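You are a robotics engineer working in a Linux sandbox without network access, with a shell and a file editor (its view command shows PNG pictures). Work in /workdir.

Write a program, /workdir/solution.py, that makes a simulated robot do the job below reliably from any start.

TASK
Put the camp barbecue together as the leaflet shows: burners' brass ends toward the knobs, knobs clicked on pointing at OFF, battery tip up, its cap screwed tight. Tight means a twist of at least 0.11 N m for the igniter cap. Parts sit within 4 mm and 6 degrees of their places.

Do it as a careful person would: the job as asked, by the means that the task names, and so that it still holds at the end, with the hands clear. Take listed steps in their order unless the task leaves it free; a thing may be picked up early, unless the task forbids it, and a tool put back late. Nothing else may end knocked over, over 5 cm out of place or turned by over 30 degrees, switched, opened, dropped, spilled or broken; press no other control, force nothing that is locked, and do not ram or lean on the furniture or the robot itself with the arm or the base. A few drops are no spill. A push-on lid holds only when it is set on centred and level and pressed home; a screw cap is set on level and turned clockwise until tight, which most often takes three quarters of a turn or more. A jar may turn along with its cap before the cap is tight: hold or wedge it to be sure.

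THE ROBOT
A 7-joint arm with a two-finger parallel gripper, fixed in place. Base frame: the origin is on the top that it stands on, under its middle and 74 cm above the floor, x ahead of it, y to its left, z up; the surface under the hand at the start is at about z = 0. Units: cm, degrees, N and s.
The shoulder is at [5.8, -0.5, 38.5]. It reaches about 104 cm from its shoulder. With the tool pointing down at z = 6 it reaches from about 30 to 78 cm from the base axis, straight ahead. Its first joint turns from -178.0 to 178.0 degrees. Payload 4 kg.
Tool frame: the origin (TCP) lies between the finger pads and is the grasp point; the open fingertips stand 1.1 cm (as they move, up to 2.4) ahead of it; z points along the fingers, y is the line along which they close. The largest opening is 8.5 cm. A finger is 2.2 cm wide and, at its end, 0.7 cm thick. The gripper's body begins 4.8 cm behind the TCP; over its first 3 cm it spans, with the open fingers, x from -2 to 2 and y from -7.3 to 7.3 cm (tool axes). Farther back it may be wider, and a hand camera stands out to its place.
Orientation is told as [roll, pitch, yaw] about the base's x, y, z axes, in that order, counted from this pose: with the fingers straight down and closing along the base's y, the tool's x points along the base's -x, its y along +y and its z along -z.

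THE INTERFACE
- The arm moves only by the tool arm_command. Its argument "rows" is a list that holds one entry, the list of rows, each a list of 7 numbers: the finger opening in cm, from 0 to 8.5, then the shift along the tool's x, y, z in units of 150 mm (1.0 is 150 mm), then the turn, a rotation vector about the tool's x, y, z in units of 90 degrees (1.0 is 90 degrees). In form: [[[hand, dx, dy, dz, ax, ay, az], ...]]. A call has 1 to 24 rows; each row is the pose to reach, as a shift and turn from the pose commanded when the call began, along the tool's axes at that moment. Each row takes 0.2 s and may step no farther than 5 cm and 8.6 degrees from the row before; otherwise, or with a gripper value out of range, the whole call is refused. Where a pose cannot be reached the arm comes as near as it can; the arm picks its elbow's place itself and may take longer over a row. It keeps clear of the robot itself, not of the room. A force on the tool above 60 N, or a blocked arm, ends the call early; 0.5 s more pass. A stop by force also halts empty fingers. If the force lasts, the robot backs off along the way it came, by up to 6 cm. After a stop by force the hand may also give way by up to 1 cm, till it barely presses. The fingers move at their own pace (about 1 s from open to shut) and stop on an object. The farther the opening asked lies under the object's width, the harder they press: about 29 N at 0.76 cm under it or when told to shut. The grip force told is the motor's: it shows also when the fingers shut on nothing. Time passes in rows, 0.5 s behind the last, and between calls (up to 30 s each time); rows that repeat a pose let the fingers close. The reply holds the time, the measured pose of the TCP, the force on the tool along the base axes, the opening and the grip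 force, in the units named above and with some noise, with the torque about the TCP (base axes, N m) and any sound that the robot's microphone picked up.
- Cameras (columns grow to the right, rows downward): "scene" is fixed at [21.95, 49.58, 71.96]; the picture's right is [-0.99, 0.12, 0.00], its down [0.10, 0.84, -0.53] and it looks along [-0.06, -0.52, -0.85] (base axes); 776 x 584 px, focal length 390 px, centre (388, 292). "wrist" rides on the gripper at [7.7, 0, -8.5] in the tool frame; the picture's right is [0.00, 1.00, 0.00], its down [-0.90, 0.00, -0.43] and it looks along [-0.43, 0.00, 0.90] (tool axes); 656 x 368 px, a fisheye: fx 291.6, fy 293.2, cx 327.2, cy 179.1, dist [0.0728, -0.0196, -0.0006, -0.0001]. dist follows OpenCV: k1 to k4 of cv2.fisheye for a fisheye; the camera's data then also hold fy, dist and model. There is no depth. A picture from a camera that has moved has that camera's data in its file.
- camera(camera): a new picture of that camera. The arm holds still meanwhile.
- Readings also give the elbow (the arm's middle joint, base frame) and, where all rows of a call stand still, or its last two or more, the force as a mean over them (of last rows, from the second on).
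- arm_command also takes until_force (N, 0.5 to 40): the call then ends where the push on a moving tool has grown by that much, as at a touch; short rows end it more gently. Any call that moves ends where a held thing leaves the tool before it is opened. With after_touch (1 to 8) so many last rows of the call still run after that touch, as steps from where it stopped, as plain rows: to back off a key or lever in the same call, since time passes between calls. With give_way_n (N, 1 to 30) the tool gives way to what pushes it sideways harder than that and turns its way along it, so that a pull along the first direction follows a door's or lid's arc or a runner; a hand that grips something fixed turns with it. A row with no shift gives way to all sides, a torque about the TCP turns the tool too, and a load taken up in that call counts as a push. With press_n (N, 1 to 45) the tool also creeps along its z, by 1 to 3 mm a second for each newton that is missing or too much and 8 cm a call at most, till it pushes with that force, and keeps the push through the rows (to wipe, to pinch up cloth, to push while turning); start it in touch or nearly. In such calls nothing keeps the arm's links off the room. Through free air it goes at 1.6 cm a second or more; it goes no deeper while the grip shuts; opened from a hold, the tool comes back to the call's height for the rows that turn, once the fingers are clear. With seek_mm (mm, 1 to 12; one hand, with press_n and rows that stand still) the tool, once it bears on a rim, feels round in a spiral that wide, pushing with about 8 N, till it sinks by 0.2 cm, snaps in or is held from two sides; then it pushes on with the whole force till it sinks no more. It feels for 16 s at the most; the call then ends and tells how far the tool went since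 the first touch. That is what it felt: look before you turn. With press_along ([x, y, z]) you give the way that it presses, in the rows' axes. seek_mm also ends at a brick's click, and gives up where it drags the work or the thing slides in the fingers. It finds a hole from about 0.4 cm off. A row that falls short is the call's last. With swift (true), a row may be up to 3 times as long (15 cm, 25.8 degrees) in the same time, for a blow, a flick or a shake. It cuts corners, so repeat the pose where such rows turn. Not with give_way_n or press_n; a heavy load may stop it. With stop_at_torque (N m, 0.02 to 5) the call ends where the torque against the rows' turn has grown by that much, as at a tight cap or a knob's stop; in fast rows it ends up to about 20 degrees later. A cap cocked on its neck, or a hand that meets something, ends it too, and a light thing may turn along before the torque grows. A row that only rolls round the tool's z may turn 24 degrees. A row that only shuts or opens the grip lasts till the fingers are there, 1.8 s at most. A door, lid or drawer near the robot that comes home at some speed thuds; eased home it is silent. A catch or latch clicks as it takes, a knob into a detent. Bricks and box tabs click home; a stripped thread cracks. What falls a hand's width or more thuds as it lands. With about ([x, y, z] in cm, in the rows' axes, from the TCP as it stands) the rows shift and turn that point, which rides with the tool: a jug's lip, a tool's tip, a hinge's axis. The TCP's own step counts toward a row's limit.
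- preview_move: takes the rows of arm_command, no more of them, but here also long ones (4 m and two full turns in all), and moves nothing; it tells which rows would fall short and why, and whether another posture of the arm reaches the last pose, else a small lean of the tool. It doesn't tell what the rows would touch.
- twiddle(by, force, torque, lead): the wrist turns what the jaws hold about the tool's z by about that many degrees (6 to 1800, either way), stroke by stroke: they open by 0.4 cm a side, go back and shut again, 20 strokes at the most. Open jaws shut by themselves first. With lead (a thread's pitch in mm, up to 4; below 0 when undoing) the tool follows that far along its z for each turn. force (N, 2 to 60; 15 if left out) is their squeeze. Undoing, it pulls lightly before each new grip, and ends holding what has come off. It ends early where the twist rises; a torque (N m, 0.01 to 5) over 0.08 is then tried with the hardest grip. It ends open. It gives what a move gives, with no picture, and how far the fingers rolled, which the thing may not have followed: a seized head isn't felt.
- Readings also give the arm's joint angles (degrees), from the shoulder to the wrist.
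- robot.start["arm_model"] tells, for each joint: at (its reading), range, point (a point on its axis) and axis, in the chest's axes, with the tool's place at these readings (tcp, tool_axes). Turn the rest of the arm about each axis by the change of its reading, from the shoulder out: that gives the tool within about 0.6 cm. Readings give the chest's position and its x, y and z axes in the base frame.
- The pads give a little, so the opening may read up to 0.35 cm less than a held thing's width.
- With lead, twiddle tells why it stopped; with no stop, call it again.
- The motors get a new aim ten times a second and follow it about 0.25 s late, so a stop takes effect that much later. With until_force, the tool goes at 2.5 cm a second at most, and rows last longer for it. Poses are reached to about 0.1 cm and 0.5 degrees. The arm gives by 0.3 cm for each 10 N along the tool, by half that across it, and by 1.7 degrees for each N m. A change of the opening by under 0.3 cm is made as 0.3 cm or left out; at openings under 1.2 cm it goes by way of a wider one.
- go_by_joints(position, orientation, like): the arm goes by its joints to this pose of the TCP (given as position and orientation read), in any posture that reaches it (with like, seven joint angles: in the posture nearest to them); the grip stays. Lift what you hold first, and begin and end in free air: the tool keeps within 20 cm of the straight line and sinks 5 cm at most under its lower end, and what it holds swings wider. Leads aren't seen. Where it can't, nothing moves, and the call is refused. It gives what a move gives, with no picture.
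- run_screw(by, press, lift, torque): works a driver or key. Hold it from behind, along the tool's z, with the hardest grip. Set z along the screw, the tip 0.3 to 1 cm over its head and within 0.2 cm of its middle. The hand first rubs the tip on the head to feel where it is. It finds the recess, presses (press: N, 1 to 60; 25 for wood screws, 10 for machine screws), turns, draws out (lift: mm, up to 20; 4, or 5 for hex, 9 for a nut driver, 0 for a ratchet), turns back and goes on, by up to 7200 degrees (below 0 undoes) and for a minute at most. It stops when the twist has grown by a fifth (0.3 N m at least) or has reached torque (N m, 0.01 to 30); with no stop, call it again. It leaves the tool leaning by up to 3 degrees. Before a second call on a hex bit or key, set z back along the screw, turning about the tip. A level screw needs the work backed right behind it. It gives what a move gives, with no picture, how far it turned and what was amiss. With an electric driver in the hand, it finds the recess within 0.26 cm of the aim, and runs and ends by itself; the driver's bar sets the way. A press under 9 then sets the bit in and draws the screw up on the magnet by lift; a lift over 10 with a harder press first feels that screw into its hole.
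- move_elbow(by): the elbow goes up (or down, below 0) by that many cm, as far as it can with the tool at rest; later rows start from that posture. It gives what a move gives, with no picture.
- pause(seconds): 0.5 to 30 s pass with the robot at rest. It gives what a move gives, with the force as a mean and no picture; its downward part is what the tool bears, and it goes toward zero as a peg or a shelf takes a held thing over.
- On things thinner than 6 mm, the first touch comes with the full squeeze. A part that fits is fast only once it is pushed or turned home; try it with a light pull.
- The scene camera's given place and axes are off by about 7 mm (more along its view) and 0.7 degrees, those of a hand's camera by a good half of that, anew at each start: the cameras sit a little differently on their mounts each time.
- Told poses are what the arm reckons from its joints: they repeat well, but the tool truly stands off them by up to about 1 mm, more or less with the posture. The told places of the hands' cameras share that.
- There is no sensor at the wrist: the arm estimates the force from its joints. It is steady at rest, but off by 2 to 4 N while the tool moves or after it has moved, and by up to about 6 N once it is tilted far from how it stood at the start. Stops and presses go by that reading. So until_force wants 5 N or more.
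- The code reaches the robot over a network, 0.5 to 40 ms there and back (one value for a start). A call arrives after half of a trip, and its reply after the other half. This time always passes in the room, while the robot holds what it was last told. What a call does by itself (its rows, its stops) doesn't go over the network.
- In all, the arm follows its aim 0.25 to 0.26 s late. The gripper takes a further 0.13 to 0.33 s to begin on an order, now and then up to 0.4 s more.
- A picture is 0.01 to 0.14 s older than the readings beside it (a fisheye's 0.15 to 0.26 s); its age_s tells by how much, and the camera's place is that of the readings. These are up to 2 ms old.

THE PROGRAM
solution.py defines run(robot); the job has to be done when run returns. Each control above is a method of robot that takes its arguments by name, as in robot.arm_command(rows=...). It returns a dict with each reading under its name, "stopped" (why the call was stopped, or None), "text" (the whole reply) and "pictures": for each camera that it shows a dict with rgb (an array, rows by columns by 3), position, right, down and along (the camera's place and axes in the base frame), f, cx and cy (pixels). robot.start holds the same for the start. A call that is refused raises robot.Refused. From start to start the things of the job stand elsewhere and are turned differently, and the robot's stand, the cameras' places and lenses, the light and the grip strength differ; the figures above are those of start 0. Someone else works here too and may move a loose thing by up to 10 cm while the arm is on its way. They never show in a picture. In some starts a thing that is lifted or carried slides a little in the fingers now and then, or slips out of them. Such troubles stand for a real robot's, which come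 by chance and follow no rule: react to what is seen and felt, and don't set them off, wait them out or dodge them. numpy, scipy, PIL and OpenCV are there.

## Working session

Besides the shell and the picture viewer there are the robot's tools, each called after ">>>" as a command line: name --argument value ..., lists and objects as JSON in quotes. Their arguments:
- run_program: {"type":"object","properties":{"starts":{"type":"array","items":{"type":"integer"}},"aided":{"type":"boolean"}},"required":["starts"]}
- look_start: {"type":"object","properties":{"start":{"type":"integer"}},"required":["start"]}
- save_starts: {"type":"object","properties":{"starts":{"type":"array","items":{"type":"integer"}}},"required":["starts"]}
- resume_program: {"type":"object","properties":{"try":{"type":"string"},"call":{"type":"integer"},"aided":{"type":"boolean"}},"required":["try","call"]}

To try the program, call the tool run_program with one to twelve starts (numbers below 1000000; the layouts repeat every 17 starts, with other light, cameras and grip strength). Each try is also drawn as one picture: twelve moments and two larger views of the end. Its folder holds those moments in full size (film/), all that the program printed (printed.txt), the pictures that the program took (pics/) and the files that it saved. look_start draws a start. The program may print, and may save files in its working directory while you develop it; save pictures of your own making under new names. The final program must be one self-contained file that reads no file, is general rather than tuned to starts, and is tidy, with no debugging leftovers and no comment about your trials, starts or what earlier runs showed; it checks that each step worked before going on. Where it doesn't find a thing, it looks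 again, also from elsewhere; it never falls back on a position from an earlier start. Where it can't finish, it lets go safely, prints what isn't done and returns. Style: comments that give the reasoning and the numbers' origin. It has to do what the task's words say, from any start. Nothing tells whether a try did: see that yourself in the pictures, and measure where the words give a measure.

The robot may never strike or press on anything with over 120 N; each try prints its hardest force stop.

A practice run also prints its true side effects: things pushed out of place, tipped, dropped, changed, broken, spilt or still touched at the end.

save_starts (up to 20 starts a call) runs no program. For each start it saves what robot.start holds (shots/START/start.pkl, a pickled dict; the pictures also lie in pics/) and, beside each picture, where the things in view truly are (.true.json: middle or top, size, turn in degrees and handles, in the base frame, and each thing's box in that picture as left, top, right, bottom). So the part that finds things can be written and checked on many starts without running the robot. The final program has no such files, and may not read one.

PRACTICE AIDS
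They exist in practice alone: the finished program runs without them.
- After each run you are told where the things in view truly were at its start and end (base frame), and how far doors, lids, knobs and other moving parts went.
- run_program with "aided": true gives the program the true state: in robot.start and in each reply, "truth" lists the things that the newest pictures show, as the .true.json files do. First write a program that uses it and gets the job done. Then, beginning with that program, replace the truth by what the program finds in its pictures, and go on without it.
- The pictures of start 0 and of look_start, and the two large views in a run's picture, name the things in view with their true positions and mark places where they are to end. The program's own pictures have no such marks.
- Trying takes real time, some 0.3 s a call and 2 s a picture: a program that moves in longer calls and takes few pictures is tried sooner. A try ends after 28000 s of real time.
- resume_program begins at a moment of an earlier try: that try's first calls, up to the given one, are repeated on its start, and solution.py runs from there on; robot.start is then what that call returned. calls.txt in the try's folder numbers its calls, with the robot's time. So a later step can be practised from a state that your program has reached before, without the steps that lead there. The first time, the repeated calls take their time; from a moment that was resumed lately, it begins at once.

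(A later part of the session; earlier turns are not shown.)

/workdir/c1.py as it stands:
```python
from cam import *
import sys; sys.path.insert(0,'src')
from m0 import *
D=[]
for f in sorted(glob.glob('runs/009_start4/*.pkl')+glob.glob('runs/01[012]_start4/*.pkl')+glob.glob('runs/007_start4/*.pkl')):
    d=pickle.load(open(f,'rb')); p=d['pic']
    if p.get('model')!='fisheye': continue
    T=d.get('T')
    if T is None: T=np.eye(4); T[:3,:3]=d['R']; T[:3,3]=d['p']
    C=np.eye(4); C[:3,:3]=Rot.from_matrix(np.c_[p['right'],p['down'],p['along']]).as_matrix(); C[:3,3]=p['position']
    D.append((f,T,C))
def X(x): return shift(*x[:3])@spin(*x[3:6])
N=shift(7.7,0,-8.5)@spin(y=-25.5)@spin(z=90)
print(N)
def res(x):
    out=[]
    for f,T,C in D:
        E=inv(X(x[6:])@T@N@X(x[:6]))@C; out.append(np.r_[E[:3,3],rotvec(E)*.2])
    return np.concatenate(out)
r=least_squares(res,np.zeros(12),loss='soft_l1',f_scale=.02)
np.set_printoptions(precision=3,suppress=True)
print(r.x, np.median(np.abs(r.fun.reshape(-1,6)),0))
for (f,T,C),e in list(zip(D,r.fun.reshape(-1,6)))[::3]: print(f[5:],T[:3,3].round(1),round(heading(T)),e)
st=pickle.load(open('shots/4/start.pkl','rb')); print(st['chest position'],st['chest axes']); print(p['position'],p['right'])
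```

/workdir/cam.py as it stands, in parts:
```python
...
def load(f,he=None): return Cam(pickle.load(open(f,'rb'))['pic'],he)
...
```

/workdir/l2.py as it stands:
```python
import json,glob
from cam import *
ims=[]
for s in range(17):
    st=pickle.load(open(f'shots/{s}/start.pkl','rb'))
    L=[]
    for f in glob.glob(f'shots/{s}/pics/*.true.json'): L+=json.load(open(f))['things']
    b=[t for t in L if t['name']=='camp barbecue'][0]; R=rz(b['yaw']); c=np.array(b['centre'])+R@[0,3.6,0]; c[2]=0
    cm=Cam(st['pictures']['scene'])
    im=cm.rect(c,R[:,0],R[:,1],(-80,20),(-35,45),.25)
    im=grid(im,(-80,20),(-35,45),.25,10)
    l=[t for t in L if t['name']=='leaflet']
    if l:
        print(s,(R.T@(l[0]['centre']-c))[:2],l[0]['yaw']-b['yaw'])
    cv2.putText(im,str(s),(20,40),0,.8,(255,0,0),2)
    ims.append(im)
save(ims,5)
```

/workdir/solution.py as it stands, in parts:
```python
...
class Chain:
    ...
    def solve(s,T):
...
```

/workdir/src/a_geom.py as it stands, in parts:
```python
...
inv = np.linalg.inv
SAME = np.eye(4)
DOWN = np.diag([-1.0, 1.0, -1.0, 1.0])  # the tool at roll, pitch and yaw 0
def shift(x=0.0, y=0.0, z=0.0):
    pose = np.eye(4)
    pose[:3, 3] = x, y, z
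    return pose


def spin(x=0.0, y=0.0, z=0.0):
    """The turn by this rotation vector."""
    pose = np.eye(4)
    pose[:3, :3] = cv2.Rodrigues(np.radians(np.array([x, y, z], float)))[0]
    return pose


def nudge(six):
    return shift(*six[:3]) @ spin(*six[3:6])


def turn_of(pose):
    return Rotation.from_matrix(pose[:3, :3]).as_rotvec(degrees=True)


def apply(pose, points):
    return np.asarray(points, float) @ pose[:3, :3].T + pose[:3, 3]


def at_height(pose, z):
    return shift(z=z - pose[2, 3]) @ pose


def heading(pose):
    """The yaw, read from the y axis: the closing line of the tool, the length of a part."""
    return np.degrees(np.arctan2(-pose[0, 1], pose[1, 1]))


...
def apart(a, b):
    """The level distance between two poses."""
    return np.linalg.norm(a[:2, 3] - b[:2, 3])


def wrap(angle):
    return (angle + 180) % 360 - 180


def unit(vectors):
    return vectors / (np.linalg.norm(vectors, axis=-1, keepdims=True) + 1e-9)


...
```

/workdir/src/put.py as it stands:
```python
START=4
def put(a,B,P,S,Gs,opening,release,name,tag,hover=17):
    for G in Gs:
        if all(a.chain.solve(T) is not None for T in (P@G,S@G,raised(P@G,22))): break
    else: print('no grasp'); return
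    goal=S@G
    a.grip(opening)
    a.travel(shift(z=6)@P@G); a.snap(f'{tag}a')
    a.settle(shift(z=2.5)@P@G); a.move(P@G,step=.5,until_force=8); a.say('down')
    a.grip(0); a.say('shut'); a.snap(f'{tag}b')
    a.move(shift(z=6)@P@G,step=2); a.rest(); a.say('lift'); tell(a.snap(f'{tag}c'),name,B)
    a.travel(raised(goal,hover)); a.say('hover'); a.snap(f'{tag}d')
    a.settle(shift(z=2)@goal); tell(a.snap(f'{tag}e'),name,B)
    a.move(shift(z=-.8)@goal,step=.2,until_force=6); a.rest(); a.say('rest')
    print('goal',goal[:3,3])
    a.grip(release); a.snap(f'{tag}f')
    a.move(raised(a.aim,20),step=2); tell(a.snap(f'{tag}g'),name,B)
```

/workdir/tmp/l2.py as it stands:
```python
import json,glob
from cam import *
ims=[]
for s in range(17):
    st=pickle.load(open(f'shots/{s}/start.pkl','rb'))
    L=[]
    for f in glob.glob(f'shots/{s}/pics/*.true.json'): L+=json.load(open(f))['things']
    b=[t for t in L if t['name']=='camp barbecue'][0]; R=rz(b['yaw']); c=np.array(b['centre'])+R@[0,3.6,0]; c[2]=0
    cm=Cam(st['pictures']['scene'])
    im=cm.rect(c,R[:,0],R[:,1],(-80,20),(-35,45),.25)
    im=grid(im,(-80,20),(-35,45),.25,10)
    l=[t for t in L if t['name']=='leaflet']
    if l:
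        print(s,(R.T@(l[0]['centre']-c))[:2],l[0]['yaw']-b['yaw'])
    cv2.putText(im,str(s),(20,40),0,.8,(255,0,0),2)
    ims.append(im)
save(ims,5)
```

```bash
cd /workdir; cat cam.py vp.py; cat tmp/all.txt | head -120; ls runs/007_start4 | head -100
```

```text
import numpy as np, cv2, pickle, glob
from scipy.spatial.transform import Rotation as Rot
from scipy.optimize import least_squares
np.set_printoptions(precision=3,suppress=True,linewidth=170)
def rz(a): return Rot.from_euler('z',a,degrees=True).as_matrix()
class Cam:
    def __init__(s,pic,he=None):
        s.pic=pic; s.rgb=pic['rgb']
        s.R0=Rot.from_matrix(np.c_[pic['right'],pic['down'],pic['along']]).as_matrix(); s.p0=np.array(pic['position'],float)
        s.fx=pic['f'];s.fy=pic.get('fy',pic['f']);s.c=np.array([pic['cx'],pic['cy']]);s.k=pic.get('dist') if pic.get('model')=='fisheye' else None
        s.set(np.zeros(6) if he is None else he)
    def set(s,he):
        s.p=s.p0+s.R0@he[:3]; s.R=s.R0@cv2.Rodrigues(np.radians(he[3:6]))[0]; return s
    def proj(s,P):
        Q=(np.asarray(P,float)-s.p)@s.R
        if s.k is None: return Q[...,:2]/Q[...,2:]*[s.fx,s.fy]+s.c-.5
        r=np.hypot(Q[...,0],Q[...,1])+1e-9; t=np.arctan2(r,Q[...,2]); t2=t*t;k=s.k
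        d=t*(1+t2*(k[0]+t2*(k[1]+t2*(k[2]+t2*k[3]))))/r
        return Q[...,:2]*d[...,None]*[s.fx,s.fy]+s.c
    def ray(s,uv):
        if s.k is None:
            m=(np.asarray(uv,float)-s.c+.5)/[s.fx,s.fy]; v=np.concatenate([m,np.ones_like(m[...,:1])],-1); v/=np.linalg.norm(v,axis=-1,keepdims=True); return v@s.R.T
        m=(np.asarray(uv,float)-s.c)/[s.fx,s.fy]; d=np.linalg.norm(m,axis=-1)+1e-9; t=d.copy();k=s.k
        for _ in range(10):
            t2=t*t; t=d/(1+t2*(k[0]+t2*(k[1]+t2*(k[2]+t2*k[3]))))
        return np.concatenate([m*(np.sin(t)/d)[...,None],np.cos(t)[...,None]],-1)@s.R.T
    def hit(s,uv,z):
        v=s.ray(uv); return s.p+v*((z-s.p[2])/v[...,2])[...,None]
    def rect(s,o,ex,ey,xr,yr,res):
        xs=np.arange(xr[0],xr[1],res);ys=np.arange(yr[1],yr[0],-res)
        P=o+xs[None,:,None]*ex+ys[:,None,None]*ey
        uv=s.proj(P).astype(np.float32)
        return cv2.remap(s.rgb,uv[...,0],uv[...,1],cv2.INTER_CUBIC)
def load(f,he=None): return Cam(pickle.load(open(f,'rb'))['pic'],he)
def grid(im,xr,yr,res,step=1):
    im=im.copy()
    for x in np.arange(np.ceil(xr[0]/step)*step,xr[1],step):
        u=int(round((x-xr[0])/res))
        for y in np.arange(np.ceil(yr[0]/step)*step,yr[1],step):
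            v=int(round((yr[1]-y)/res)); cv2.circle(im,(u,v),1,(0,200,0),-1)
        cv2.putText(im,f'{x:g}',(u-6,12),0,.35,(0,0,255),1)
    for y in np.arange(np.ceil(yr[0]/step)*step,yr[1],step):
        v=int(round((yr[1]-y)/res)); cv2.putText(im,f'{y:g}',(0,v+4),0,.35,(0,0,255),1)
    return im
def gam(im,g=.6): return (255*(im/255.)**g).astype(np.uint8)
def save(ims,cols,f='tmp/v.png'):
    H=max(i.shape[0] for i in ims);W=max(i.shape[1] for i in ims)
    ims=[cv2.copyMakeBorder(i,0,H-i.shape[0]+2,0,W-i.shape[1]+2,cv2.BORDER_CONSTANT) for i in ims]
    while len(ims)%cols: ims.append(ims[0]*0)
    cv2.imwrite(f,np.vstack([np.hstack(ims[k:k+cols]) for k in range(0,len(ims),cols)])[:,:,::-1])
import sys,cv2,numpy as np,pickle
# vp.py scale cols gamma files...
scale,cols,g=float(sys.argv[1]),int(sys.argv[2]),float(sys.argv[3])
ims=[]
for f in sys.argv[4:]:
    im=pickle.load(open(f,'rb'))['pic']['rgb'][:,:,::-1] if f.endswith('pkl') else cv2.imread(f)
    im=(255*(im/255.)**g).astype(np.uint8)
    im=cv2.resize(im,None,fx=scale,fy=scale,interpolation=cv2.INTER_CUBIC if scale>1 else cv2.INTER_AREA)
    cv2.putText(im,f.split('/')[-1][:-4],(4,14),0,.5,(0,255,255),1); ims.append(im)
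H=max(i.shape[0] for i in ims);W=max(i.shape[1] for i in ims)
ims=[cv2.copyMakeBorder(i,0,H-i.shape[0],0,W-i.shape[1],cv2.BORDER_CONSTANT) for i in ims]
while len(ims)%cols: ims.append(ims[0]*0)
cv2.imwrite('tmp/v.png',np.vstack([np.hstack(ims[k:k+cols]) for k in range(0,len(ims),cols)]))
0 [49.75, 7.51, 38.06] [0.0, -0.1, 0.0] [-24.0, 28.4, -52.8, 85.7, 22.9, 77.1, 149.4] [21.95 49.58 71.96] 390.2 (584, 776, 3) 291.6
     camp barbecue [46.3, -6.5, 5.5] [33.7, 26.4, 10.9] 136.0 0 {}
     burner tube [36.9, 20.3, 0.8] [2.2, 14.6, 1.6] 131.0 0 {}
     burner tube [45.3, 29.6, 0.8] [2.2, 14.6, 1.6] -137.0 0 {}
     burner tube [34.8, 24.6, 0.8] [2.2, 14.6, 1.6] 135.0 0 {}
     flame guard [28.4, 29.4, 1.1] [4.4, 16.2, 2.1] 129.0 0 {}
     flame guard [22.5, 33.5, 1.1] [4.4, 16.2, 2.1] 133.0 0 {}
     flame guard [9.0, 39.8, 1.1] [4.4, 16.2, 2.1] -105.0 0 {}
     griddle plate [72.5, -13.8, 1.1] [8.8, 17.6, 2.2] 135.0 0 {}
     grill grate [74.5, -27.3, 0.6] [8.8, 17.6, 1.1] 129.0 0 {}
     grill grate [85.2, -40.3, 0.6] [8.8, 17.6, 1.1] -105.0 0 {}
     igniter battery [25.0, 12.4, 2.5] [1.4, 1.4, 5.0] 77.0 0 {}
     gas knob [70.0, -0.4, 1.4] [3.4, 3.4, 2.7] 151.0 0 {}
     gas knob [62.5, 6.1, 1.4] [3.4, 3.4, 2.7] 121.0 0 {}
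     gas knob [58.5, 11.6, 1.4] [3.4, 3.4, 2.7] 149.0 0 {}
     igniter cap [51.4, 17.7, 1.5] [3.0, 3.0, 3.0] 66.0 0 {}
     battery block [30.1, 9.6, 1.1] [4.4, 4.4, 2.2] 135.0 0 {}
1 [49.86, -21.7, 31.25] [0.0, 0.0, 0.0] [-6.7, 30.8, 31.4, 86.6, -16.8, 67.4, -139.0] [22.05 64.48 71.33] 359.4 (584, 776, 3) 291.6
     camp barbecue [49.2, -3.7, 5.5] [33.7, 26.4, 10.9] 132.0 0 {}
     burner tube [43.3, 20.1, 0.8] [2.2, 14.6, 1.6] 142.0 0 {}
     burner tube [41.2, 25.3, 0.8] [2.2, 14.6, 1.6] 134.0 0 {}
     burner tube [34.9, 25.9, 0.8] [2.2, 14.6, 1.6] 131.0 0 {}
     flame guard [30.8, 31.6, 1.1] [4.4, 16.2, 2.1] 137.0 0 {}
     flame guard [18.9, 36.0, 1.1] [4.4, 16.2, 2.1] 105.0 0 {}
     flame guard [12.4, 46.0, 1.1] [4.4, 16.2, 2.1] 128.0 0 {}
     griddle plate [75.4, -12.4, 1.1] [8.8, 17.6, 2.2] 135.0 0 {}
     grill grate [84.2, -19.6, 0.6] [8.8, 17.6, 1.1] 138.0 0 {}
     grill grate [95.5, -28.7, 0.6] [8.8, 17.6, 1.1] -40.0 0 {}
     igniter battery [36.1, 11.3, 2.5] [1.4, 1.4, 5.0] -150.0 0 {}
     gas knob [74.1, 4.6, 1.4] [3.4, 3.4, 2.7] -33.0 0 {}
     gas knob [67.6, 10.2, 1.4] [3.4, 3.4, 2.7] 131.0 0 {}
     gas knob [55.0, 16.2, 1.4] [3.4, 3.4, 2.7] -27.0 0 {}
     igniter cap [61.6, 20.4, 1.5] [3.0, 3.0, 3.0] 159.0 0 {}
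     leaflet [71.7, -45.2, 13.3] [42.0, 19.3, 26.5] 133.0 0 {}
2 [53.05, -11.86, 34.14] [0.0, -0.1, 0.0] [17.2, 33.2, 52.6, 84.8, -26.8, 75.1, -142.3] [22.15 64.54 71.29] 297.9 (584, 776, 3) 291.6
     camp barbecue [48.3, -4.5, 5.5] [33.7, 26.4, 10.9] 133.0 0 {}
     burner tube [42.5, 19.6, 0.8] [2.2, 14.6, 1.6] 141.0 0 {}
     burner tube [37.7, 21.7, 0.8] [2.2, 14.6, 1.6] 134.0 0 {}
     burner tube [37.2, 26.6, 0.8] [2.2, 14.6, 1.6] 134.0 0 {}
     flame guard [26.4, 25.7, 1.1] [4.4, 16.2, 2.1] 146.0 0 {}
     flame guard [21.3, 34.5, 1.1] [4.4, 16.2, 2.1] 136.0 0 {}
     flame guard [14.5, 45.4, 1.1] [4.4, 16.2, 2.1] 73.0 0 {}
     griddle plate [71.6, -16.1, 1.1] [8.8, 17.6, 2.2] 132.0 0 {}
     grill grate [80.5, -25.7, 0.6] [8.8, 17.6, 1.1] 139.0 0 {}
     grill grate [87.6, -44.3, 0.6] [8.8, 17.6, 1.1] -155.0 0 {}
     igniter battery [26.5, 2.3, 2.5] [1.4, 1.4, 5.0] 112.0 0 {}
     gas knob [72.7, -2.0, 1.4] [3.4, 3.4, 2.7] 75.0 0 {}
     gas knob [64.6, 5.4, 1.4] [3.4, 3.4, 2.7] -69.0 0 {}
     gas knob [57.7, 11.1, 1.4] [3.4, 3.4, 2.7] -65.0 0 {}
     igniter cap [54.7, 16.6, 1.5] [3.0, 3.0, 3.0] 31.0 0 {}
3 [47.8, -25.94, 36.34] [0.0, -0.1, 0.0] [-15.4, 27.8, 26.8, 80.2, -12.6, 74.8, -137.2] [39.8  49.7  71.17] 260.0 (584, 776, 3) 291.6
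     camp barbecue [47.1, 1.8, 5.5] [33.7, 26.4, 10.9] 135.0 0 {}
     burner tube [39.9, 24.1, 0.8] [2.2, 14.6, 1.6] 133.0 0 {}
     burner tube [37.7, 28.8, 0.8] [2.2, 14.6, 1.6] 134.0 0 {}
     burner tube [30.8, 29.6, 0.8] [2.2, 14.6, 1.6] 145.0 0 {}
     flame guard [21.9, 31.7, 1.1] [4.4, 16.2, 2.1] 144.0 0 {}
     flame guard [6.8, 40.5, 1.1] [4.4, 16.2, 2.1] 14.0 0 {}
     flame guard [17.7, 55.1, 1.1] [4.4, 16.2, 2.1] 59.0 0 {}
     griddle plate [67.9, -10.4, 1.1] [8.8, 17.6, 2.2] 132.0 0 {}
     grill grate [78.6, -23.6, 0.6] [8.8, 17.6, 1.1] 134.0 0 {}
     grill grate [94.8, -29.7, 0.6] [8.8, 17.6, 1.1] -19.0 0 {}
     igniter battery [26.5, 10.5, 2.5] [1.4, 1.4, 5.0] 179.0 0 {}
     gas knob [69.4, 5.5, 1.4] [3.4, 3.4, 2.7] 152.0 0 {}
     gas knob [63.4, 14.8, 1.4] [3.4, 3.4, 2.7] 18.0 0 {}
     gas knob [55.6, 17.0, 1.4] [3.4, 3.4, 2.7] 130.0 0 {}
     igniter cap [48.6, 23.7, 1.5] [3.0, 3.0, 3.0] 124.0 0 {}
     leaflet [53.9, -41.7, 13.3] [42.0, 19.3, 26.5] 138.0 0 {}
4 [44.58, 35.2, 36.54] [0.0, 0.0, 0.0] [37.7, 31.3, -8.0, 72.0, 4.3, 77.0, 134.5] [39.73 64.63 71.23] 309.6 (584, 776, 3) 291.6
     camp barbecue [47.1, 1.8, 5.5] [33.7, 26.4, 10.9] 135.0 0 {}
     burner tube [43.7, 26.8, 0.8] [2.2, 14.6, 1.6] 136.0 0 {}
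     burner tube [35.7, 27.2, 0.8] [2.2, 14.6, 1.6] 131.0 0 {}
     burner tube [34.1, 33.3, 0.8] [2.2, 14.6, 1.6] 142.0 0 {}
     flame guard [29.8, 37.5, 1.1] [4.4, 16.2, 2.1] 134.0 0 {}
     flame guard [20.8, 44.5, 1.1] [4.4, 16.2, 2.1] 138.0 0 {}
     flame guard [7.7, 51.7, 1.1] [4.4, 16.2, 2.1] -26.0 0 {}
     griddle plate [72.5, -6.7, 1.1] [8.8, 17.6, 2.2] 135.0 0 {}
     grill grate [76.2, -20.8, 0.6] [8.8, 17.6, 1.1] -53.0 0 {}
     grill grate [90.3, -36.3, 0.6] [8.8, 17.6, 1.1] -67.0 0 {}
     igniter battery [24.5, 22.0, 2.5] [1.4, 1.4, 5.0] -56.0 0 {}
     gas knob [68.6, 4.8, 1.4] [3.4, 3.4, 2.7] 102.0 0 {}
     gas knob [63.5, 12.9, 1.4] [3.4, 3.4, 2.7] -119.0 0 {}
     gas knob [62.2, 19.7, 1.4] [3.4, 3.4, 2.7] 128.0 0 {}
     igniter cap [53.5, 19.8, 1.5] [3.0, 3.0, 3.0] -70.0 0 {}
     battery block [30.1, 16.6, 1.1] [4.4, 4.4, 2.2] 135.0 0 {}
5 [48.43, 29.9, 30.28] [0.0, 0.0, 0.0] [27.5, 34.0, -12.6, 79.8, 7.6, 67.0, 139.0] [ 5.35 49.83 71.94] 310.5 (584, 776, 3) 291.6
     camp barbecue [39.6, -6.0, 5.5] [33.7, 26.4, 10.9] 134.0 0 {}
     burner tube [35.9, 19.3, 0.8] [2.2, 14.6, 1.6] 131.0 0 {}
     burner tube [31.5, 22.2, 0.8] [2.2, 14.6, 1.6] 132.0 0 {}
     burner tube [26.7, 24.8, 0.8] [2.2, 14.6, 1.6] 139.0 0 {}
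     flame guard [20.5, 27.5, 1.1] [4.4, 16.2, 2.1] 142.0 0 {}
     flame guard [5.8, 29.7, 1.1] [4.4, 16.2, 2.1] 130.0 0 {}
     flame guard [4.5, 45.3, 1.1] [4.4, 16.2, 2.1] -20.0 0 {}
     griddle plate [66.8, -12.9, 1.1] [8.8, 17.6, 2.2] 141.0 0 {}
     grill grate [74.6, -23.5, 0.6] [8.8, 17.6, 1.1] 144.0 0 {}
     grill grate [86.2, -40.9, 0.6] [8.8, 17.6, 1.1] -177.0 0 {}
     igniter battery [14.1, 0.0, 2.5] [1.4, 1.4, 5.0] 59.0 0 {}
     gas knob [63.1, -0.1, 1.4] [3.4, 3.4, 2.7] 170.0 0 {}
     gas knob [54.1, 9.4, 1.4] [3.4, 3.4, 2.7] 89.0 0 {}
     gas knob [48.6, 14.8, 1.4] [3.4, 3.4, 2.7] 32.0 0 {}
     igniter cap [46.1, 19.8, 1.5] [3.0, 3.0, 3.0] -46.0 0 {}
     battery block [23.0, 9.6, 1.1] [4.4, 4.4, 2.2] 135.0 0 {}
6 [53.49, -9.61, 30.84] [0.0, 0.0, 0.1] [20.0, 35.4, 52.4, 88.5, -29.1, 70.6, -142.8] [22.03 49.66 71.16] 260.0 (584, 776, 3) 291.6
     camp barbecue [45.6, 0.3, 5.5] [33.7, 26.4, 10.9] 133.0 0 {}
     burner tube [41.5, 25.9, 0.8] [2.2, 14.6, 1.6] 134.0 0 {}
     burner tube [38.3, 29.7, 0.8] [2.2, 14.6, 1.6] 135.0 0 {}
     burner tube [32.6, 32.0, 0.8] [2.2, 14.6, 1.6] 126.0 0 {}
     flame guard [28.1, 36.7, 1.1] [4.4, 16.2, 2.1] 137.0 0 {}
     flame guard [21.4, 41.3, 1.1] [4.4, 16.2, 2.1] 129.0 0 {}
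     flame guard [17.4, 55.4, 1.1] [4.4, 16.2, 2.1] 49.0 0 {}
     griddle plate [71.1, -7.4, 1.1] [8.8, 17.6, 2.2] 135.0 0 {}
     grill grate [77.2, -18.2, 0.6] [8.8, 17.6, 1.1] -50.0 0 {}
     grill grate [93.8, -26.0, 0.6] [8.8, 17.6, 1.1] -125.0 0 {}
     igniter battery [26.3, 11.6, 2.5] [1.4, 1.4, 5.0] 5.0 0 {}
     gas knob [68.5, 11.1, 1.4] [3.4, 3.4, 2.7] 78.0 0 {}
     gas knob [60.4, 12.1, 1.4] [3.4, 3.4, 2.7] -139.0 0 {}
     gas knob [58.5, 17.6, 1.4] [3.4, 3.4, 2.7] 130.0 0 {}
     igniter cap [55.3, 22.6, 1.5] [3.0, 3.0, 3.0] -137.0 0 {}
     leaflet [60.8, -43.4, 13.3] [42.0, 19.3, 26.5] 144.0 0 {}
7 [48.03, 25.45, 38.93] [0.0, 0.0, 0.0] [16.1, 28.1, -24.8, 75.4, 11.6, 79.0, 139.5] [ 5.32 64.55 71.35] 384.7 (584, 776, 3) 291.6
     camp barbecue [46.1, -6.7, 5.5] [33.7, 26.4, 10.9] 136.0 0 {}
b00.pkl
b01.pkl
b02.pkl
b03.pkl
b04.pkl
b05.pkl
b06.pkl
b07.pkl
b08.pkl
b09.pkl
b10.pkl
calls.txt
cap15.pkl
cap16.pkl
film
film.png
grate28.pkl
grate29.pkl
guard20.pkl
guard22.pkl
knob11.pkl
knob12.pkl
knob13.pkl
knob14.pkl
pics
plate23.pkl
plate24.pkl
plate25.pkl
plate26.pkl
printed.txt
solution.py
tube17.pkl
tube18.pkl
tube19.pkl
```

View /workdir/start0/pics/000_scene.png

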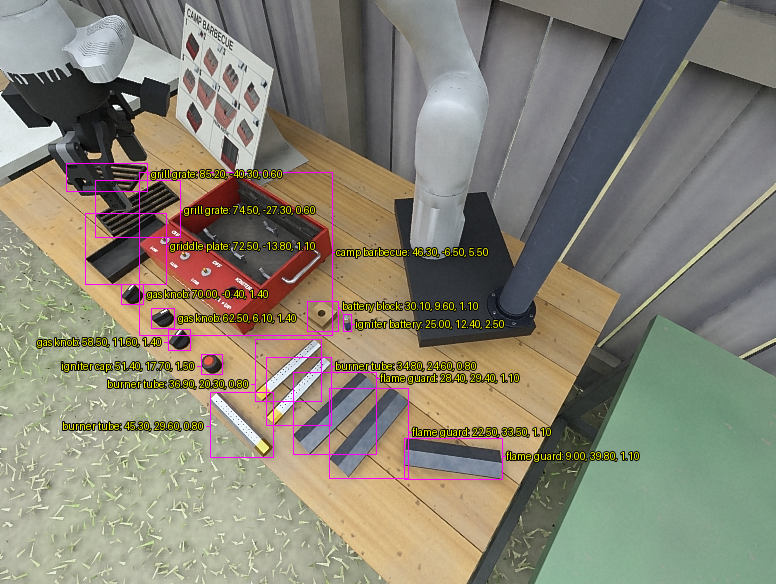

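View /workdir/start0/pics/000_wrist.png

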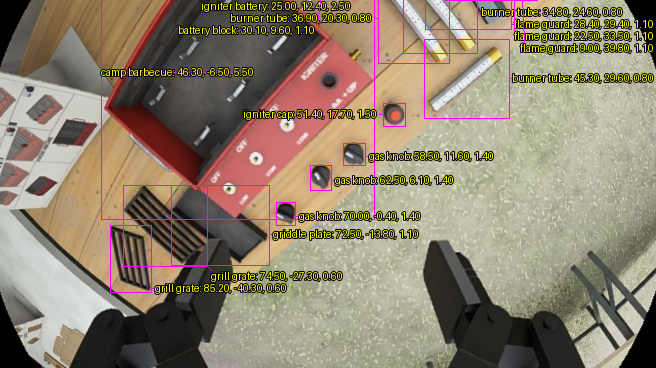

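```bash
cd /workdir; grep battery tmp/all.txt | grep igniter | awk '{print $NF, $(NF-1)}' | sort | uniq -c; python vp.py 0.6 4 1 $(for i in 0 1 2 3 5 6 7 8 9 10 11 12 13 14 15 16; do ls shots/$i/pics/*wrist.png; done); python - <<'E'
import pickle
s=pickle.load(open('shots/0/start.pkl','rb'))
print({k:(v if k not in('pictures','text','truth') else '') for k,v in s.items()})
for k,p in s['pictures'].items(): print(k,{a:b for a,b in p.items() if a!='rgb'})
E
```

```text
     17 {} 0
{'stopped': None, 'text': '', 't': 0.0, 'position': [49.75, 7.51, 38.06], 'orientation': [0.0, -0.1, 0.0], 'wrist_force': [0.0, 0.0, 0.0], 'torque': [0.0, 0.0, 0.0], 'width': 8.52, 'grip_force': 0.0, 'joint angles': [-24.0, 28.4, -52.8, 85.7, 22.9, 77.1, 149.4], 'elbow': [23.61, -8.7, 75.7], 'chest position': [0.01, -0.01, 38.48], 'chest axes': [[1.0, 0.0002, 0.0], [-0.0002, 1.0, 0.0], [0.0, 0.0, 1.0]], 'pictures': '', 'arm_model': {'at': [-23.98, 28.44, -52.83, 85.71, 22.9, 77.14, 149.39], 'range': [[-175.0, 175.0], [-126.0, 126.0], [-175.0, 175.0], [2.0, 145.0], [-175.0, 175.0], [-117.0, 117.0], [-175.0, 175.0]], 'point': [[6.0, 0.0, -12.83], [5.78, -0.49, 0.0], [14.68, -5.15, 18.5], [23.58, -8.68, 37.24], [40.83, 2.19, 32.88], [49.71, 7.47, 30.53], [49.72, 7.49, 13.79]], 'axis': [[0.0, 0.0, 1.0], [0.4064, 0.9137, 0.0], [-0.4352, 0.1935, -0.8793], [-0.3947, 0.8368, 0.3795], [-0.8395, -0.4963, 0.2212], [-0.5089, 0.8608, 0.0], [-0.0013, -0.0007, 1.0]], 'slides': [False, False, False, False, False, False, False], 'tcp': [49.74, 7.5, -0.42], 'tool_axes': [[-1.0, 0.0003, -0.0013], [0.0003, 1.0, 0.0007], [0.0013, 0.0007, -1.0]]}}
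scene {'position': array([21.95, 49.58, 71.96]), 'right': array([-0.9931,  0.1177,  0.    ]), 'down': array([ 0.0999,  0.8432, -0.5283]), 'along': array([-0.0622, -0.5246, -0.8491]), 'f': 390.2, 'cx': 388.0, 'cy': 292.0, 'age_s': 0.098}
wrist {'position': array([42.02,  7.37, 46.62]), 'right': array([5.0e-04, 1.0e+00, 1.5e-03]), 'down': array([ 0.9029, -0.0011,  0.43  ]), 'along': array([ 0.43  ,  0.0011, -0.9029]), 'f': 291.6, 'cx': 327.2, 'cy': 179.1, 'fy': 293.2, 'dist': array([ 0.0728, -0.0196, -0.0006, -0.0001]), 'model': 'fisheye', 'age_s': 0.176}
```

View /workdir/tmp/v.png

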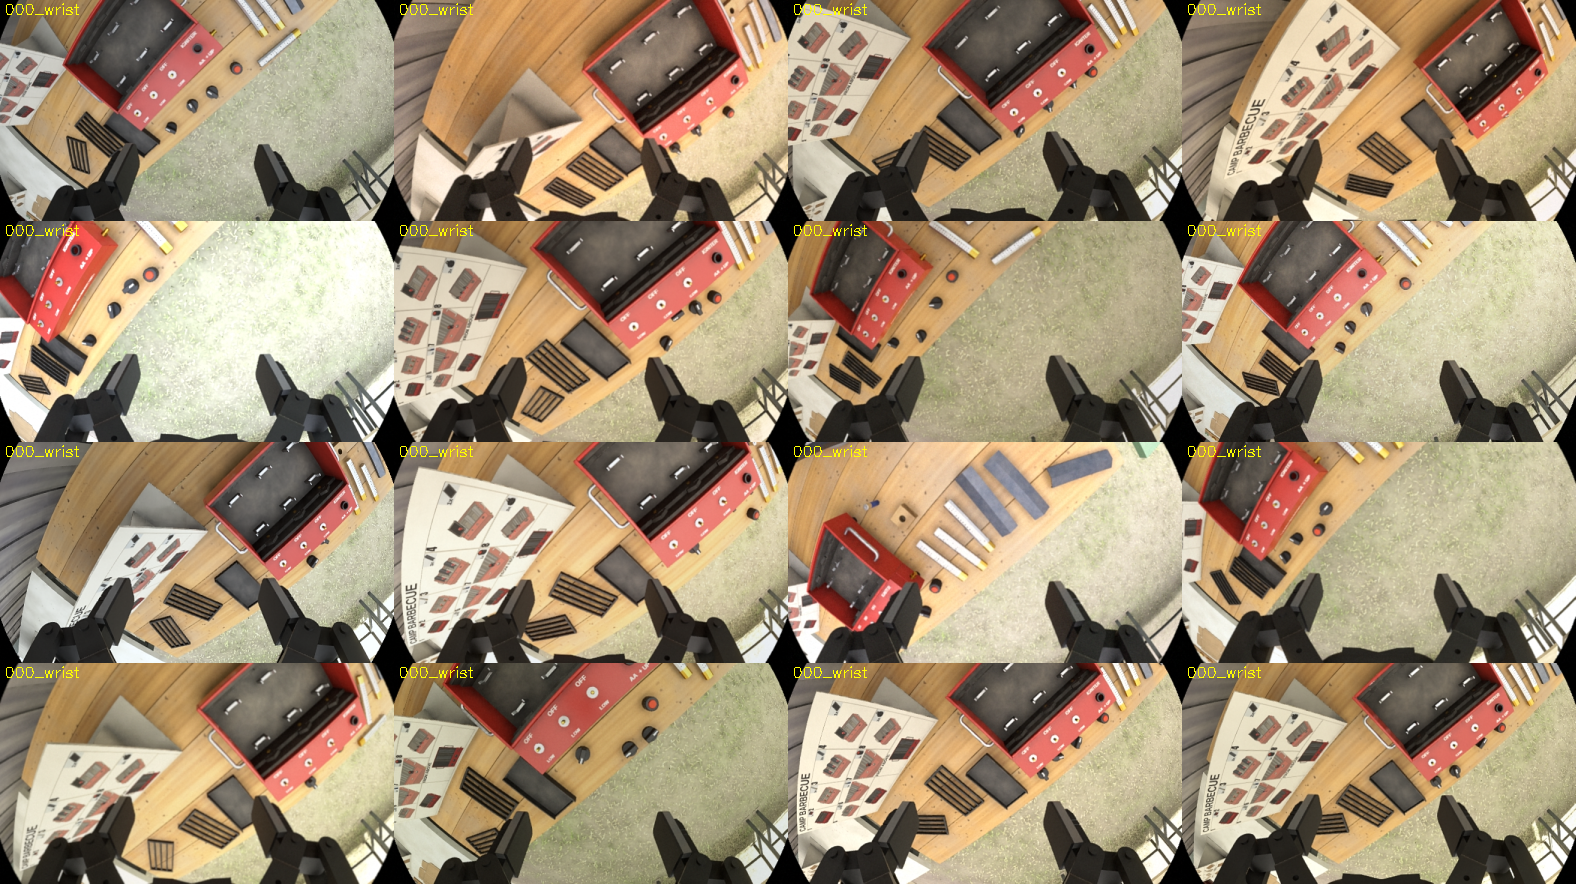

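```bash
cd /workdir; mkdir -p old; mv ba.py c1.py l2.py r?.py t1.py view.py src/e?.py src/put.py old/ 2>/dev/null
cat > src/e_arm.py <<'E'
# ----------------------------------------------------------------------------------------------
# The arm.
# ----------------------------------------------------------------------------------------------

class Setback(Exception):
    """A step did not go as planned: the program looks afresh and tries again."""


class Arm:
    """Moves the tool to poses in the base frame; `aim` is the pose that was last commanded."""

    def __init__(self, robot):
        self.robot = robot
        model, chest = robot.start["arm_model"], robot.start["chest position"]
        self.home_joints = np.array(model["at"])
        self.limits = np.array(model["range"])[:, 1]
        self.pivots, self.axes = np.add(model["point"], chest), unit(np.array(model["axis"]))
        self.home = shift(*np.add(model["tcp"], chest))
        self.home[:3, :3] = Rotation.from_matrix(np.transpose(model["tool_axes"])).as_matrix()
        self.note(robot.start)
        self.aim, self.opening = self.pose, WIDEST

    def note(self, reply):
        self.reply, self.width = reply, reply["width"]
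        turn = Rotation.from_euler("xyz", reply["orientation"], degrees=True)
        self.pose = shift(*reply["position"]) @ spin(*turn.as_rotvec(degrees=True)) @ DOWN
        return reply["stopped"]

    def forward(self, joints):
        """The tool's pose at these joint angles, and each joint's pivot and axis."""
        pose, pivots, axes = SAME, [], []
        for pivot, axis, angle in zip(self.pivots, self.axes, joints - self.home_joints):
            pivots.append(apply(pose, pivot))
            axes.append(pose[:3, :3] @ axis)
            pose = pose @ shift(*pivot) @ spin(*axis * angle) @ shift(*-pivot)
        return pose @ self.home, np.array(pivots), np.array(axes)

    def outward(self, pose):
        """The level direction from the first joint to a pose."""
        return unit((pose[:3, 3] - self.pivots[0]) * [1, 1, 0])

    def joints_for(self, pose):
        """Joint angles for a pose with the elbow up, or None where it is out of easy reach."""
        wrist = pose @ shift(z=-np.linalg.norm(self.home[:3, 3] - self.pivots[5]))
        # Upper arm and forearm are 42 and 31.5 cm long: neither quite stretched nor quite folded.
        if not 28 < np.linalg.norm(wrist[:3, 3] - self.pivots[1]) < 72.5:
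            return None
        x, y, _ = self.outward(wrist)
        bearing = np.degrees(np.arctan2(y, x))
        joints = np.array([bearing, 35, 0, 85, 0, 60, wrap(heading(pose) - bearing + 180)])
        for _ in range(40):
            tool, pivots, axes = self.forward(joints)
            error = np.r_[pose[:3, 3] - tool[:3, 3], 20 * np.radians(turn_of(pose @ inv(tool)))]
            if np.linalg.norm(error) < 0.05:
                joints = wrap(joints)
                return joints if np.all(np.abs(joints) < self.limits - 6) else None
            slopes = np.vstack([np.cross(axes, tool[:3, 3] - pivots).T, 20 * axes.T])
            slopes[:, 2] = 0  # the upper arm stays untwisted
            step = np.degrees(slopes.T @ np.linalg.solve(slopes @ slopes.T + np.eye(6), error))
            joints += step * min(1, 20 / np.abs(step).max())
        return None

    def leaned(self, pose, angle):
        """The pose with its fingers swung away from the robot, which lengthens the reach."""
        turn = spin(*np.cross(self.outward(pose), [0, 0, angle]))
        return shift(*pose[:3, 3]) @ turn @ shift(*-pose[:3, 3]) @ pose

    def follow(self, poses, step=4.0, hold=0, **options):
        """Goes through the poses, `step` cm a row. Tells whether a touch that was asked for came."""
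        path = [self.aim]
        for pose in poses:
            start, leg = path[-1], inv(path[-1]) @ pose
            leg = np.r_[leg[:3, 3], turn_of(leg)]
            count = np.ceil(max(np.linalg.norm(leg[:3]) / step, np.linalg.norm(leg[3:]) / 8, 0.5))
            path += [start @ nudge(leg * (i + 1) / count) for i in range(int(count))]
        path = path[1:] + path[-1:] * hold
        for first in range(0, len(path), 20):  # 20 rows stay under half a turn
            legs = inv(self.aim) @ np.array(path[first:first + 20])
            rows = [[self.opening, *(leg[:3, 3] / 15).tolist(), *(turn_of(leg) / 90).tolist()]
                    for leg in legs]
            stopped = self.note(self.robot.arm_command(rows=[rows], **options))
            self.aim = self.aim @ legs[-1]
            missed = np.linalg.norm(self.aim[:3, 3] - self.pose[:3, 3]) > 2
            if stopped or missed or "press_n" in options:
                self.aim = self.pose
                if options and "left the tool" not in (stopped or ""):
                    return True
                raise Setback(stopped or "the arm fell short of its aim")
        return False

    def rest(self):
        self.note(self.robot.pause(seconds=0.5))

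    def settle(self, pose):
        """Goes to a pose in free air and takes out the arm's sag under its load."""
        self.follow([pose], step=1.5)
        self.rest()
        error = pose @ inv(self.pose)
        if np.linalg.norm(pose[:3, 3] - self.pose[:3, 3]) > 0.07:
            self.follow([error @ self.aim])
            self.rest()

    def grip(self, opening):
        if opening != self.opening:
            self.opening = float(opening)
            self.note(self.robot.arm_command(rows=[[[self.opening, 0, 0, 0, 0, 0, 0]]]))

    def straighten(self):
        """Brings the elbow up again where it has wandered: the plans count on that posture."""
        joints = self.joints_for(self.aim)
        if joints is not None and np.abs(joints - self.reply["joint angles"]).max() > 20:
            angles = Rotation.from_matrix((self.aim @ DOWN)[:3, :3]).as_euler("xyz", degrees=True)
            self.note(self.robot.go_by_joints(position=self.aim[:3, 3].tolist(),
                                              orientation=angles.tolist(), like=joints.tolist()))

    def sweep(self, goal):
        """Poses on the way to a goal as the joints would take it, so that none meets its stop."""
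        first, last = self.joints_for(self.aim), self.joints_for(goal)
        if last is None:
            raise Setback("a place is out of reach")
        if first is None:
            first = np.array(self.reply["joint angles"])
        count = int(max(np.abs(last - first).max() / 7, apart(self.aim, goal) / 3.5)) + 1
        return [self.forward(first + (last - first) * i / count)[0] for i in range(1, count)]


E
cat > src/x_survey.py <<'E'
import pickle
WIDEST=8.5
def run(robot):
    a=Arm(robot)
    t=[t for t in robot.start['truth'] if t['name']=='camp barbecue'][0]
    B=shift(*t['centre'][:2])@spin(z=t['yaw'])@shift(0,3.6)
    def snap(n):
        a.rest(); o=robot.camera(camera='wrist')
        pickle.dump(dict(pic=o['pictures']['wrist'],T=a.pose,w=a.width,truth=o.get('truth')),open(n+'.pkl','wb'))
        print(n,o['t'],np.round(a.pose[:3,3]-a.aim[:3,3],2),np.round(a.reply['joint angles']),np.round(a.joints_for(a.aim)))
    pickle.dump(robot.start,open('start.pickle','wb'))
    V=[(5,-4,24,180),(0,-2,22,-90),(-5,-4,26,0),(0,-8,20,90),(-42,-20,30,90),(-24,-20,30,90),(0,-20,30,90),(26,-20,30,90),(52,-20,30,90),(26,-2,28,90)]
    V=[V[1],V[2],V[0]]+V[3:]
    for i,(x,y,z,yaw) in enumerate(V):
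        T=B@shift(x,y,z)@spin(z=yaw)@DOWN
        for l in (0,10,-10,20,-20,30,40,50):
            if a.joints_for(a.leaned(T,l)) is not None: break
        else: print('skip',i); continue
        T=a.leaned(T,l)
        h=max(a.aim[2,3],T[2,3]) if i else 36
        if i==0: a.follow([at_height(a.aim,h)]); a.straighten()
        a.follow([at_height(p,h) for p in [a.aim]+a.sweep(T)+[T]]+[T])
        snap(f's{i}')
E
cat src/a_geom.py src/e_arm.py src/x_survey.py > solution.py; python -c "import solution"
```

```text
(no output)
```

>>> run_program --starts '[0,5]' --aided true

```text
start 0: the program crashed; ended at 18 s after 7 calls; force stops 0; side effects: none; picture: runs/018_start0/film.png
truly, at the start (base frame, cm): camp barbecue middle [46.3, -6.5, 5.5], turned 136.0 degrees; burner tube middle [36.9, 20.3, 0.8], turned 131.0 degrees; burner tube middle [45.3, 29.6, 0.8], turned -137.0 degrees; burner tube middle [34.8, 24.6, 0.8], turned 135.0 degrees; flame guard middle [28.4, 29.4, 1.1], turned 129.0 degrees; flame guard middle [22.5, 33.5, 1.1], turned 133.0 degrees; flame guard middle [9.0, 39.8, 1.1], turned -105.0 degrees; griddle plate middle [72.5, -13.8, 1.1], turned 135.0 degrees; grill grate middle [74.5, -27.3, 0.6], turned 129.0 degrees; grill grate middle [85.2, -40.3, 0.6], turned -105.0 degrees; igniter battery middle [25.0, 12.4, 2.5], turned 77.0 degrees; gas knob middle [70.0, -0.4, 1.4], turned 151.0 degrees; gas knob middle [62.5, 6.1, 1.4], turned 121.0 degrees; gas knob middle [58.5, 11.6, 1.4], turned 149.0 degrees; igniter cap middle [51.4, 17.7, 1.5], turned 66.0 degrees; battery block middle [30.1, 9.6, 1.1], turned 135.0 degrees
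truly, at the end (base frame, cm): camp barbecue middle [46.3, -6.5, 5.5], turned 136.0 degrees; burner tube middle [36.9, 20.3, 0.8], turned 131.0 degrees; burner tube middle [45.3, 29.6, 0.8], turned -137.0 degrees; burner tube middle [34.8, 24.6, 0.8], turned 135.0 degrees; flame guard middle [28.4, 29.4, 1.1], turned 129.0 degrees; flame guard middle [22.5, 33.5, 1.1], turned 133.0 degrees; flame guard middle [9.0, 39.8, 1.1], turned -105.0 degrees; griddle plate middle [72.5, -13.8, 1.1], turned 135.0 degrees; grill grate middle [74.5, -27.3, 0.6], turned 129.0 degrees; grill grate middle [85.2, -40.3, 0.6], turned -105.0 degrees; igniter battery middle [25.0, 12.4, 2.5], turned 77.0 degrees; gas knob middle [70.0, -0.4, 1.4], turned 151.0 degrees; gas knob middle [62.5, 6.1, 1.4], turned 121.0 degrees; gas knob middle [58.5, 11.6, 1.4], turned 149.0 degrees; igniter cap middle [51.4, 17.7, 1.5], turned 66.0 degrees; battery block middle [30.1, 9.6, 1.1], turned 135.0 degrees
Traceback (most recent call last):
  File "solution.py", line 306, in run
    snap(f's{i}')
    ~~~~^^^^^^^^^
  File "solution.py", line 293, in snap
    print(n,o['t'],np.round(a.pose[:3,3]-a.aim[:3,3],2),np.round(a.reply['joint angles']),np.round(a.joints_for(a.aim)))
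            ~^^^^^
KeyError: 't'

start 5: the program crashed; ended at 22 s after 8 calls; force stops 0; side effects: none; picture: runs/018_start5/film.png
truly, at the start (base frame, cm): camp barbecue middle [39.6, -6.0, 5.5], turned 134.0 degrees; burner tube middle [35.9, 19.3, 0.8], turned 131.0 degrees; burner tube middle [31.5, 22.2, 0.8], turned 132.0 degrees; burner tube middle [26.7, 24.8, 0.8], turned 139.0 degrees; flame guard middle [20.5, 27.5, 1.1], turned 142.0 degrees; flame guard middle [5.8, 29.7, 1.1], turned 130.0 degrees; flame guard middle [4.5, 45.3, 1.1], turned -20.0 degrees; griddle plate middle [66.8, -12.9, 1.1], turned 141.0 degrees; grill grate middle [74.6, -23.5, 0.6], turned 144.0 degrees; grill grate middle [86.2, -40.9, 0.6], turned -177.0 degrees; igniter battery middle [14.1, 0.0, 2.5], turned 59.0 degrees; gas knob middle [63.1, -0.1, 1.4], turned 170.0 degrees; gas knob middle [54.1, 9.4, 1.4], turned 89.0 degrees; gas knob middle [48.6, 14.8, 1.4], turned 32.0 degrees; igniter cap middle [46.1, 19.8, 1.5], turned -46.0 degrees; battery block middle [23.0, 9.6, 1.1], turned 135.0 degrees
truly, at the end (base frame, cm): camp barbecue middle [39.6, -6.0, 5.5], turned 134.0 degrees; burner tube middle [35.9, 19.3, 0.8], turned 131.0 degrees; burner tube middle [31.5, 22.2, 0.8], turned 132.0 degrees; burner tube middle [26.7, 24.8, 0.8], turned 139.0 degrees; flame guard middle [20.5, 27.5, 1.1], turned 142.0 degrees; flame guard middle [5.8, 29.7, 1.1], turned 130.0 degrees; flame guard middle [4.5, 45.3, 1.1], turned -20.0 degrees; griddle plate middle [66.8, -12.9, 1.1], turned 141.0 degrees; grill grate middle [74.6, -23.5, 0.6], turned 144.0 degrees; grill grate middle [86.2, -40.9, 0.6], turned -177.0 degrees; igniter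 battery middle [14.1, 0.0, 2.5], turned 59.0 degrees; gas knob middle [63.1, -0.1, 1.4], turned 170.0 degrees; gas knob middle [54.1, 9.4, 1.4], turned 89.0 degrees; gas knob middle [48.6, 14.8, 1.4], turned 32.0 degrees; igniter cap middle [46.1, 19.8, 1.5], turned -46.0 degrees; battery block middle [23.0, 9.6, 1.1], turned 135.0 degrees
Traceback (most recent call last):
  File "solution.py", line 306, in run
    snap(f's{i}')
    ~~~~^^^^^^^^^
  File "solution.py", line 293, in snap
    print(n,o['t'],np.round(a.pose[:3,3]-a.aim[:3,3],2),np.round(a.reply['joint angles']),np.round(a.joints_for(a.aim)))
            ~^^^^^
KeyError: 't'
```

```bash
cd /workdir; sed -i "s/print(n,o\['t'\]/print(n,a.reply['t']/" src/x_survey.py; cat src/a_geom.py src/e_arm.py src/x_survey.py > solution.py
```

```text
(no output)
```

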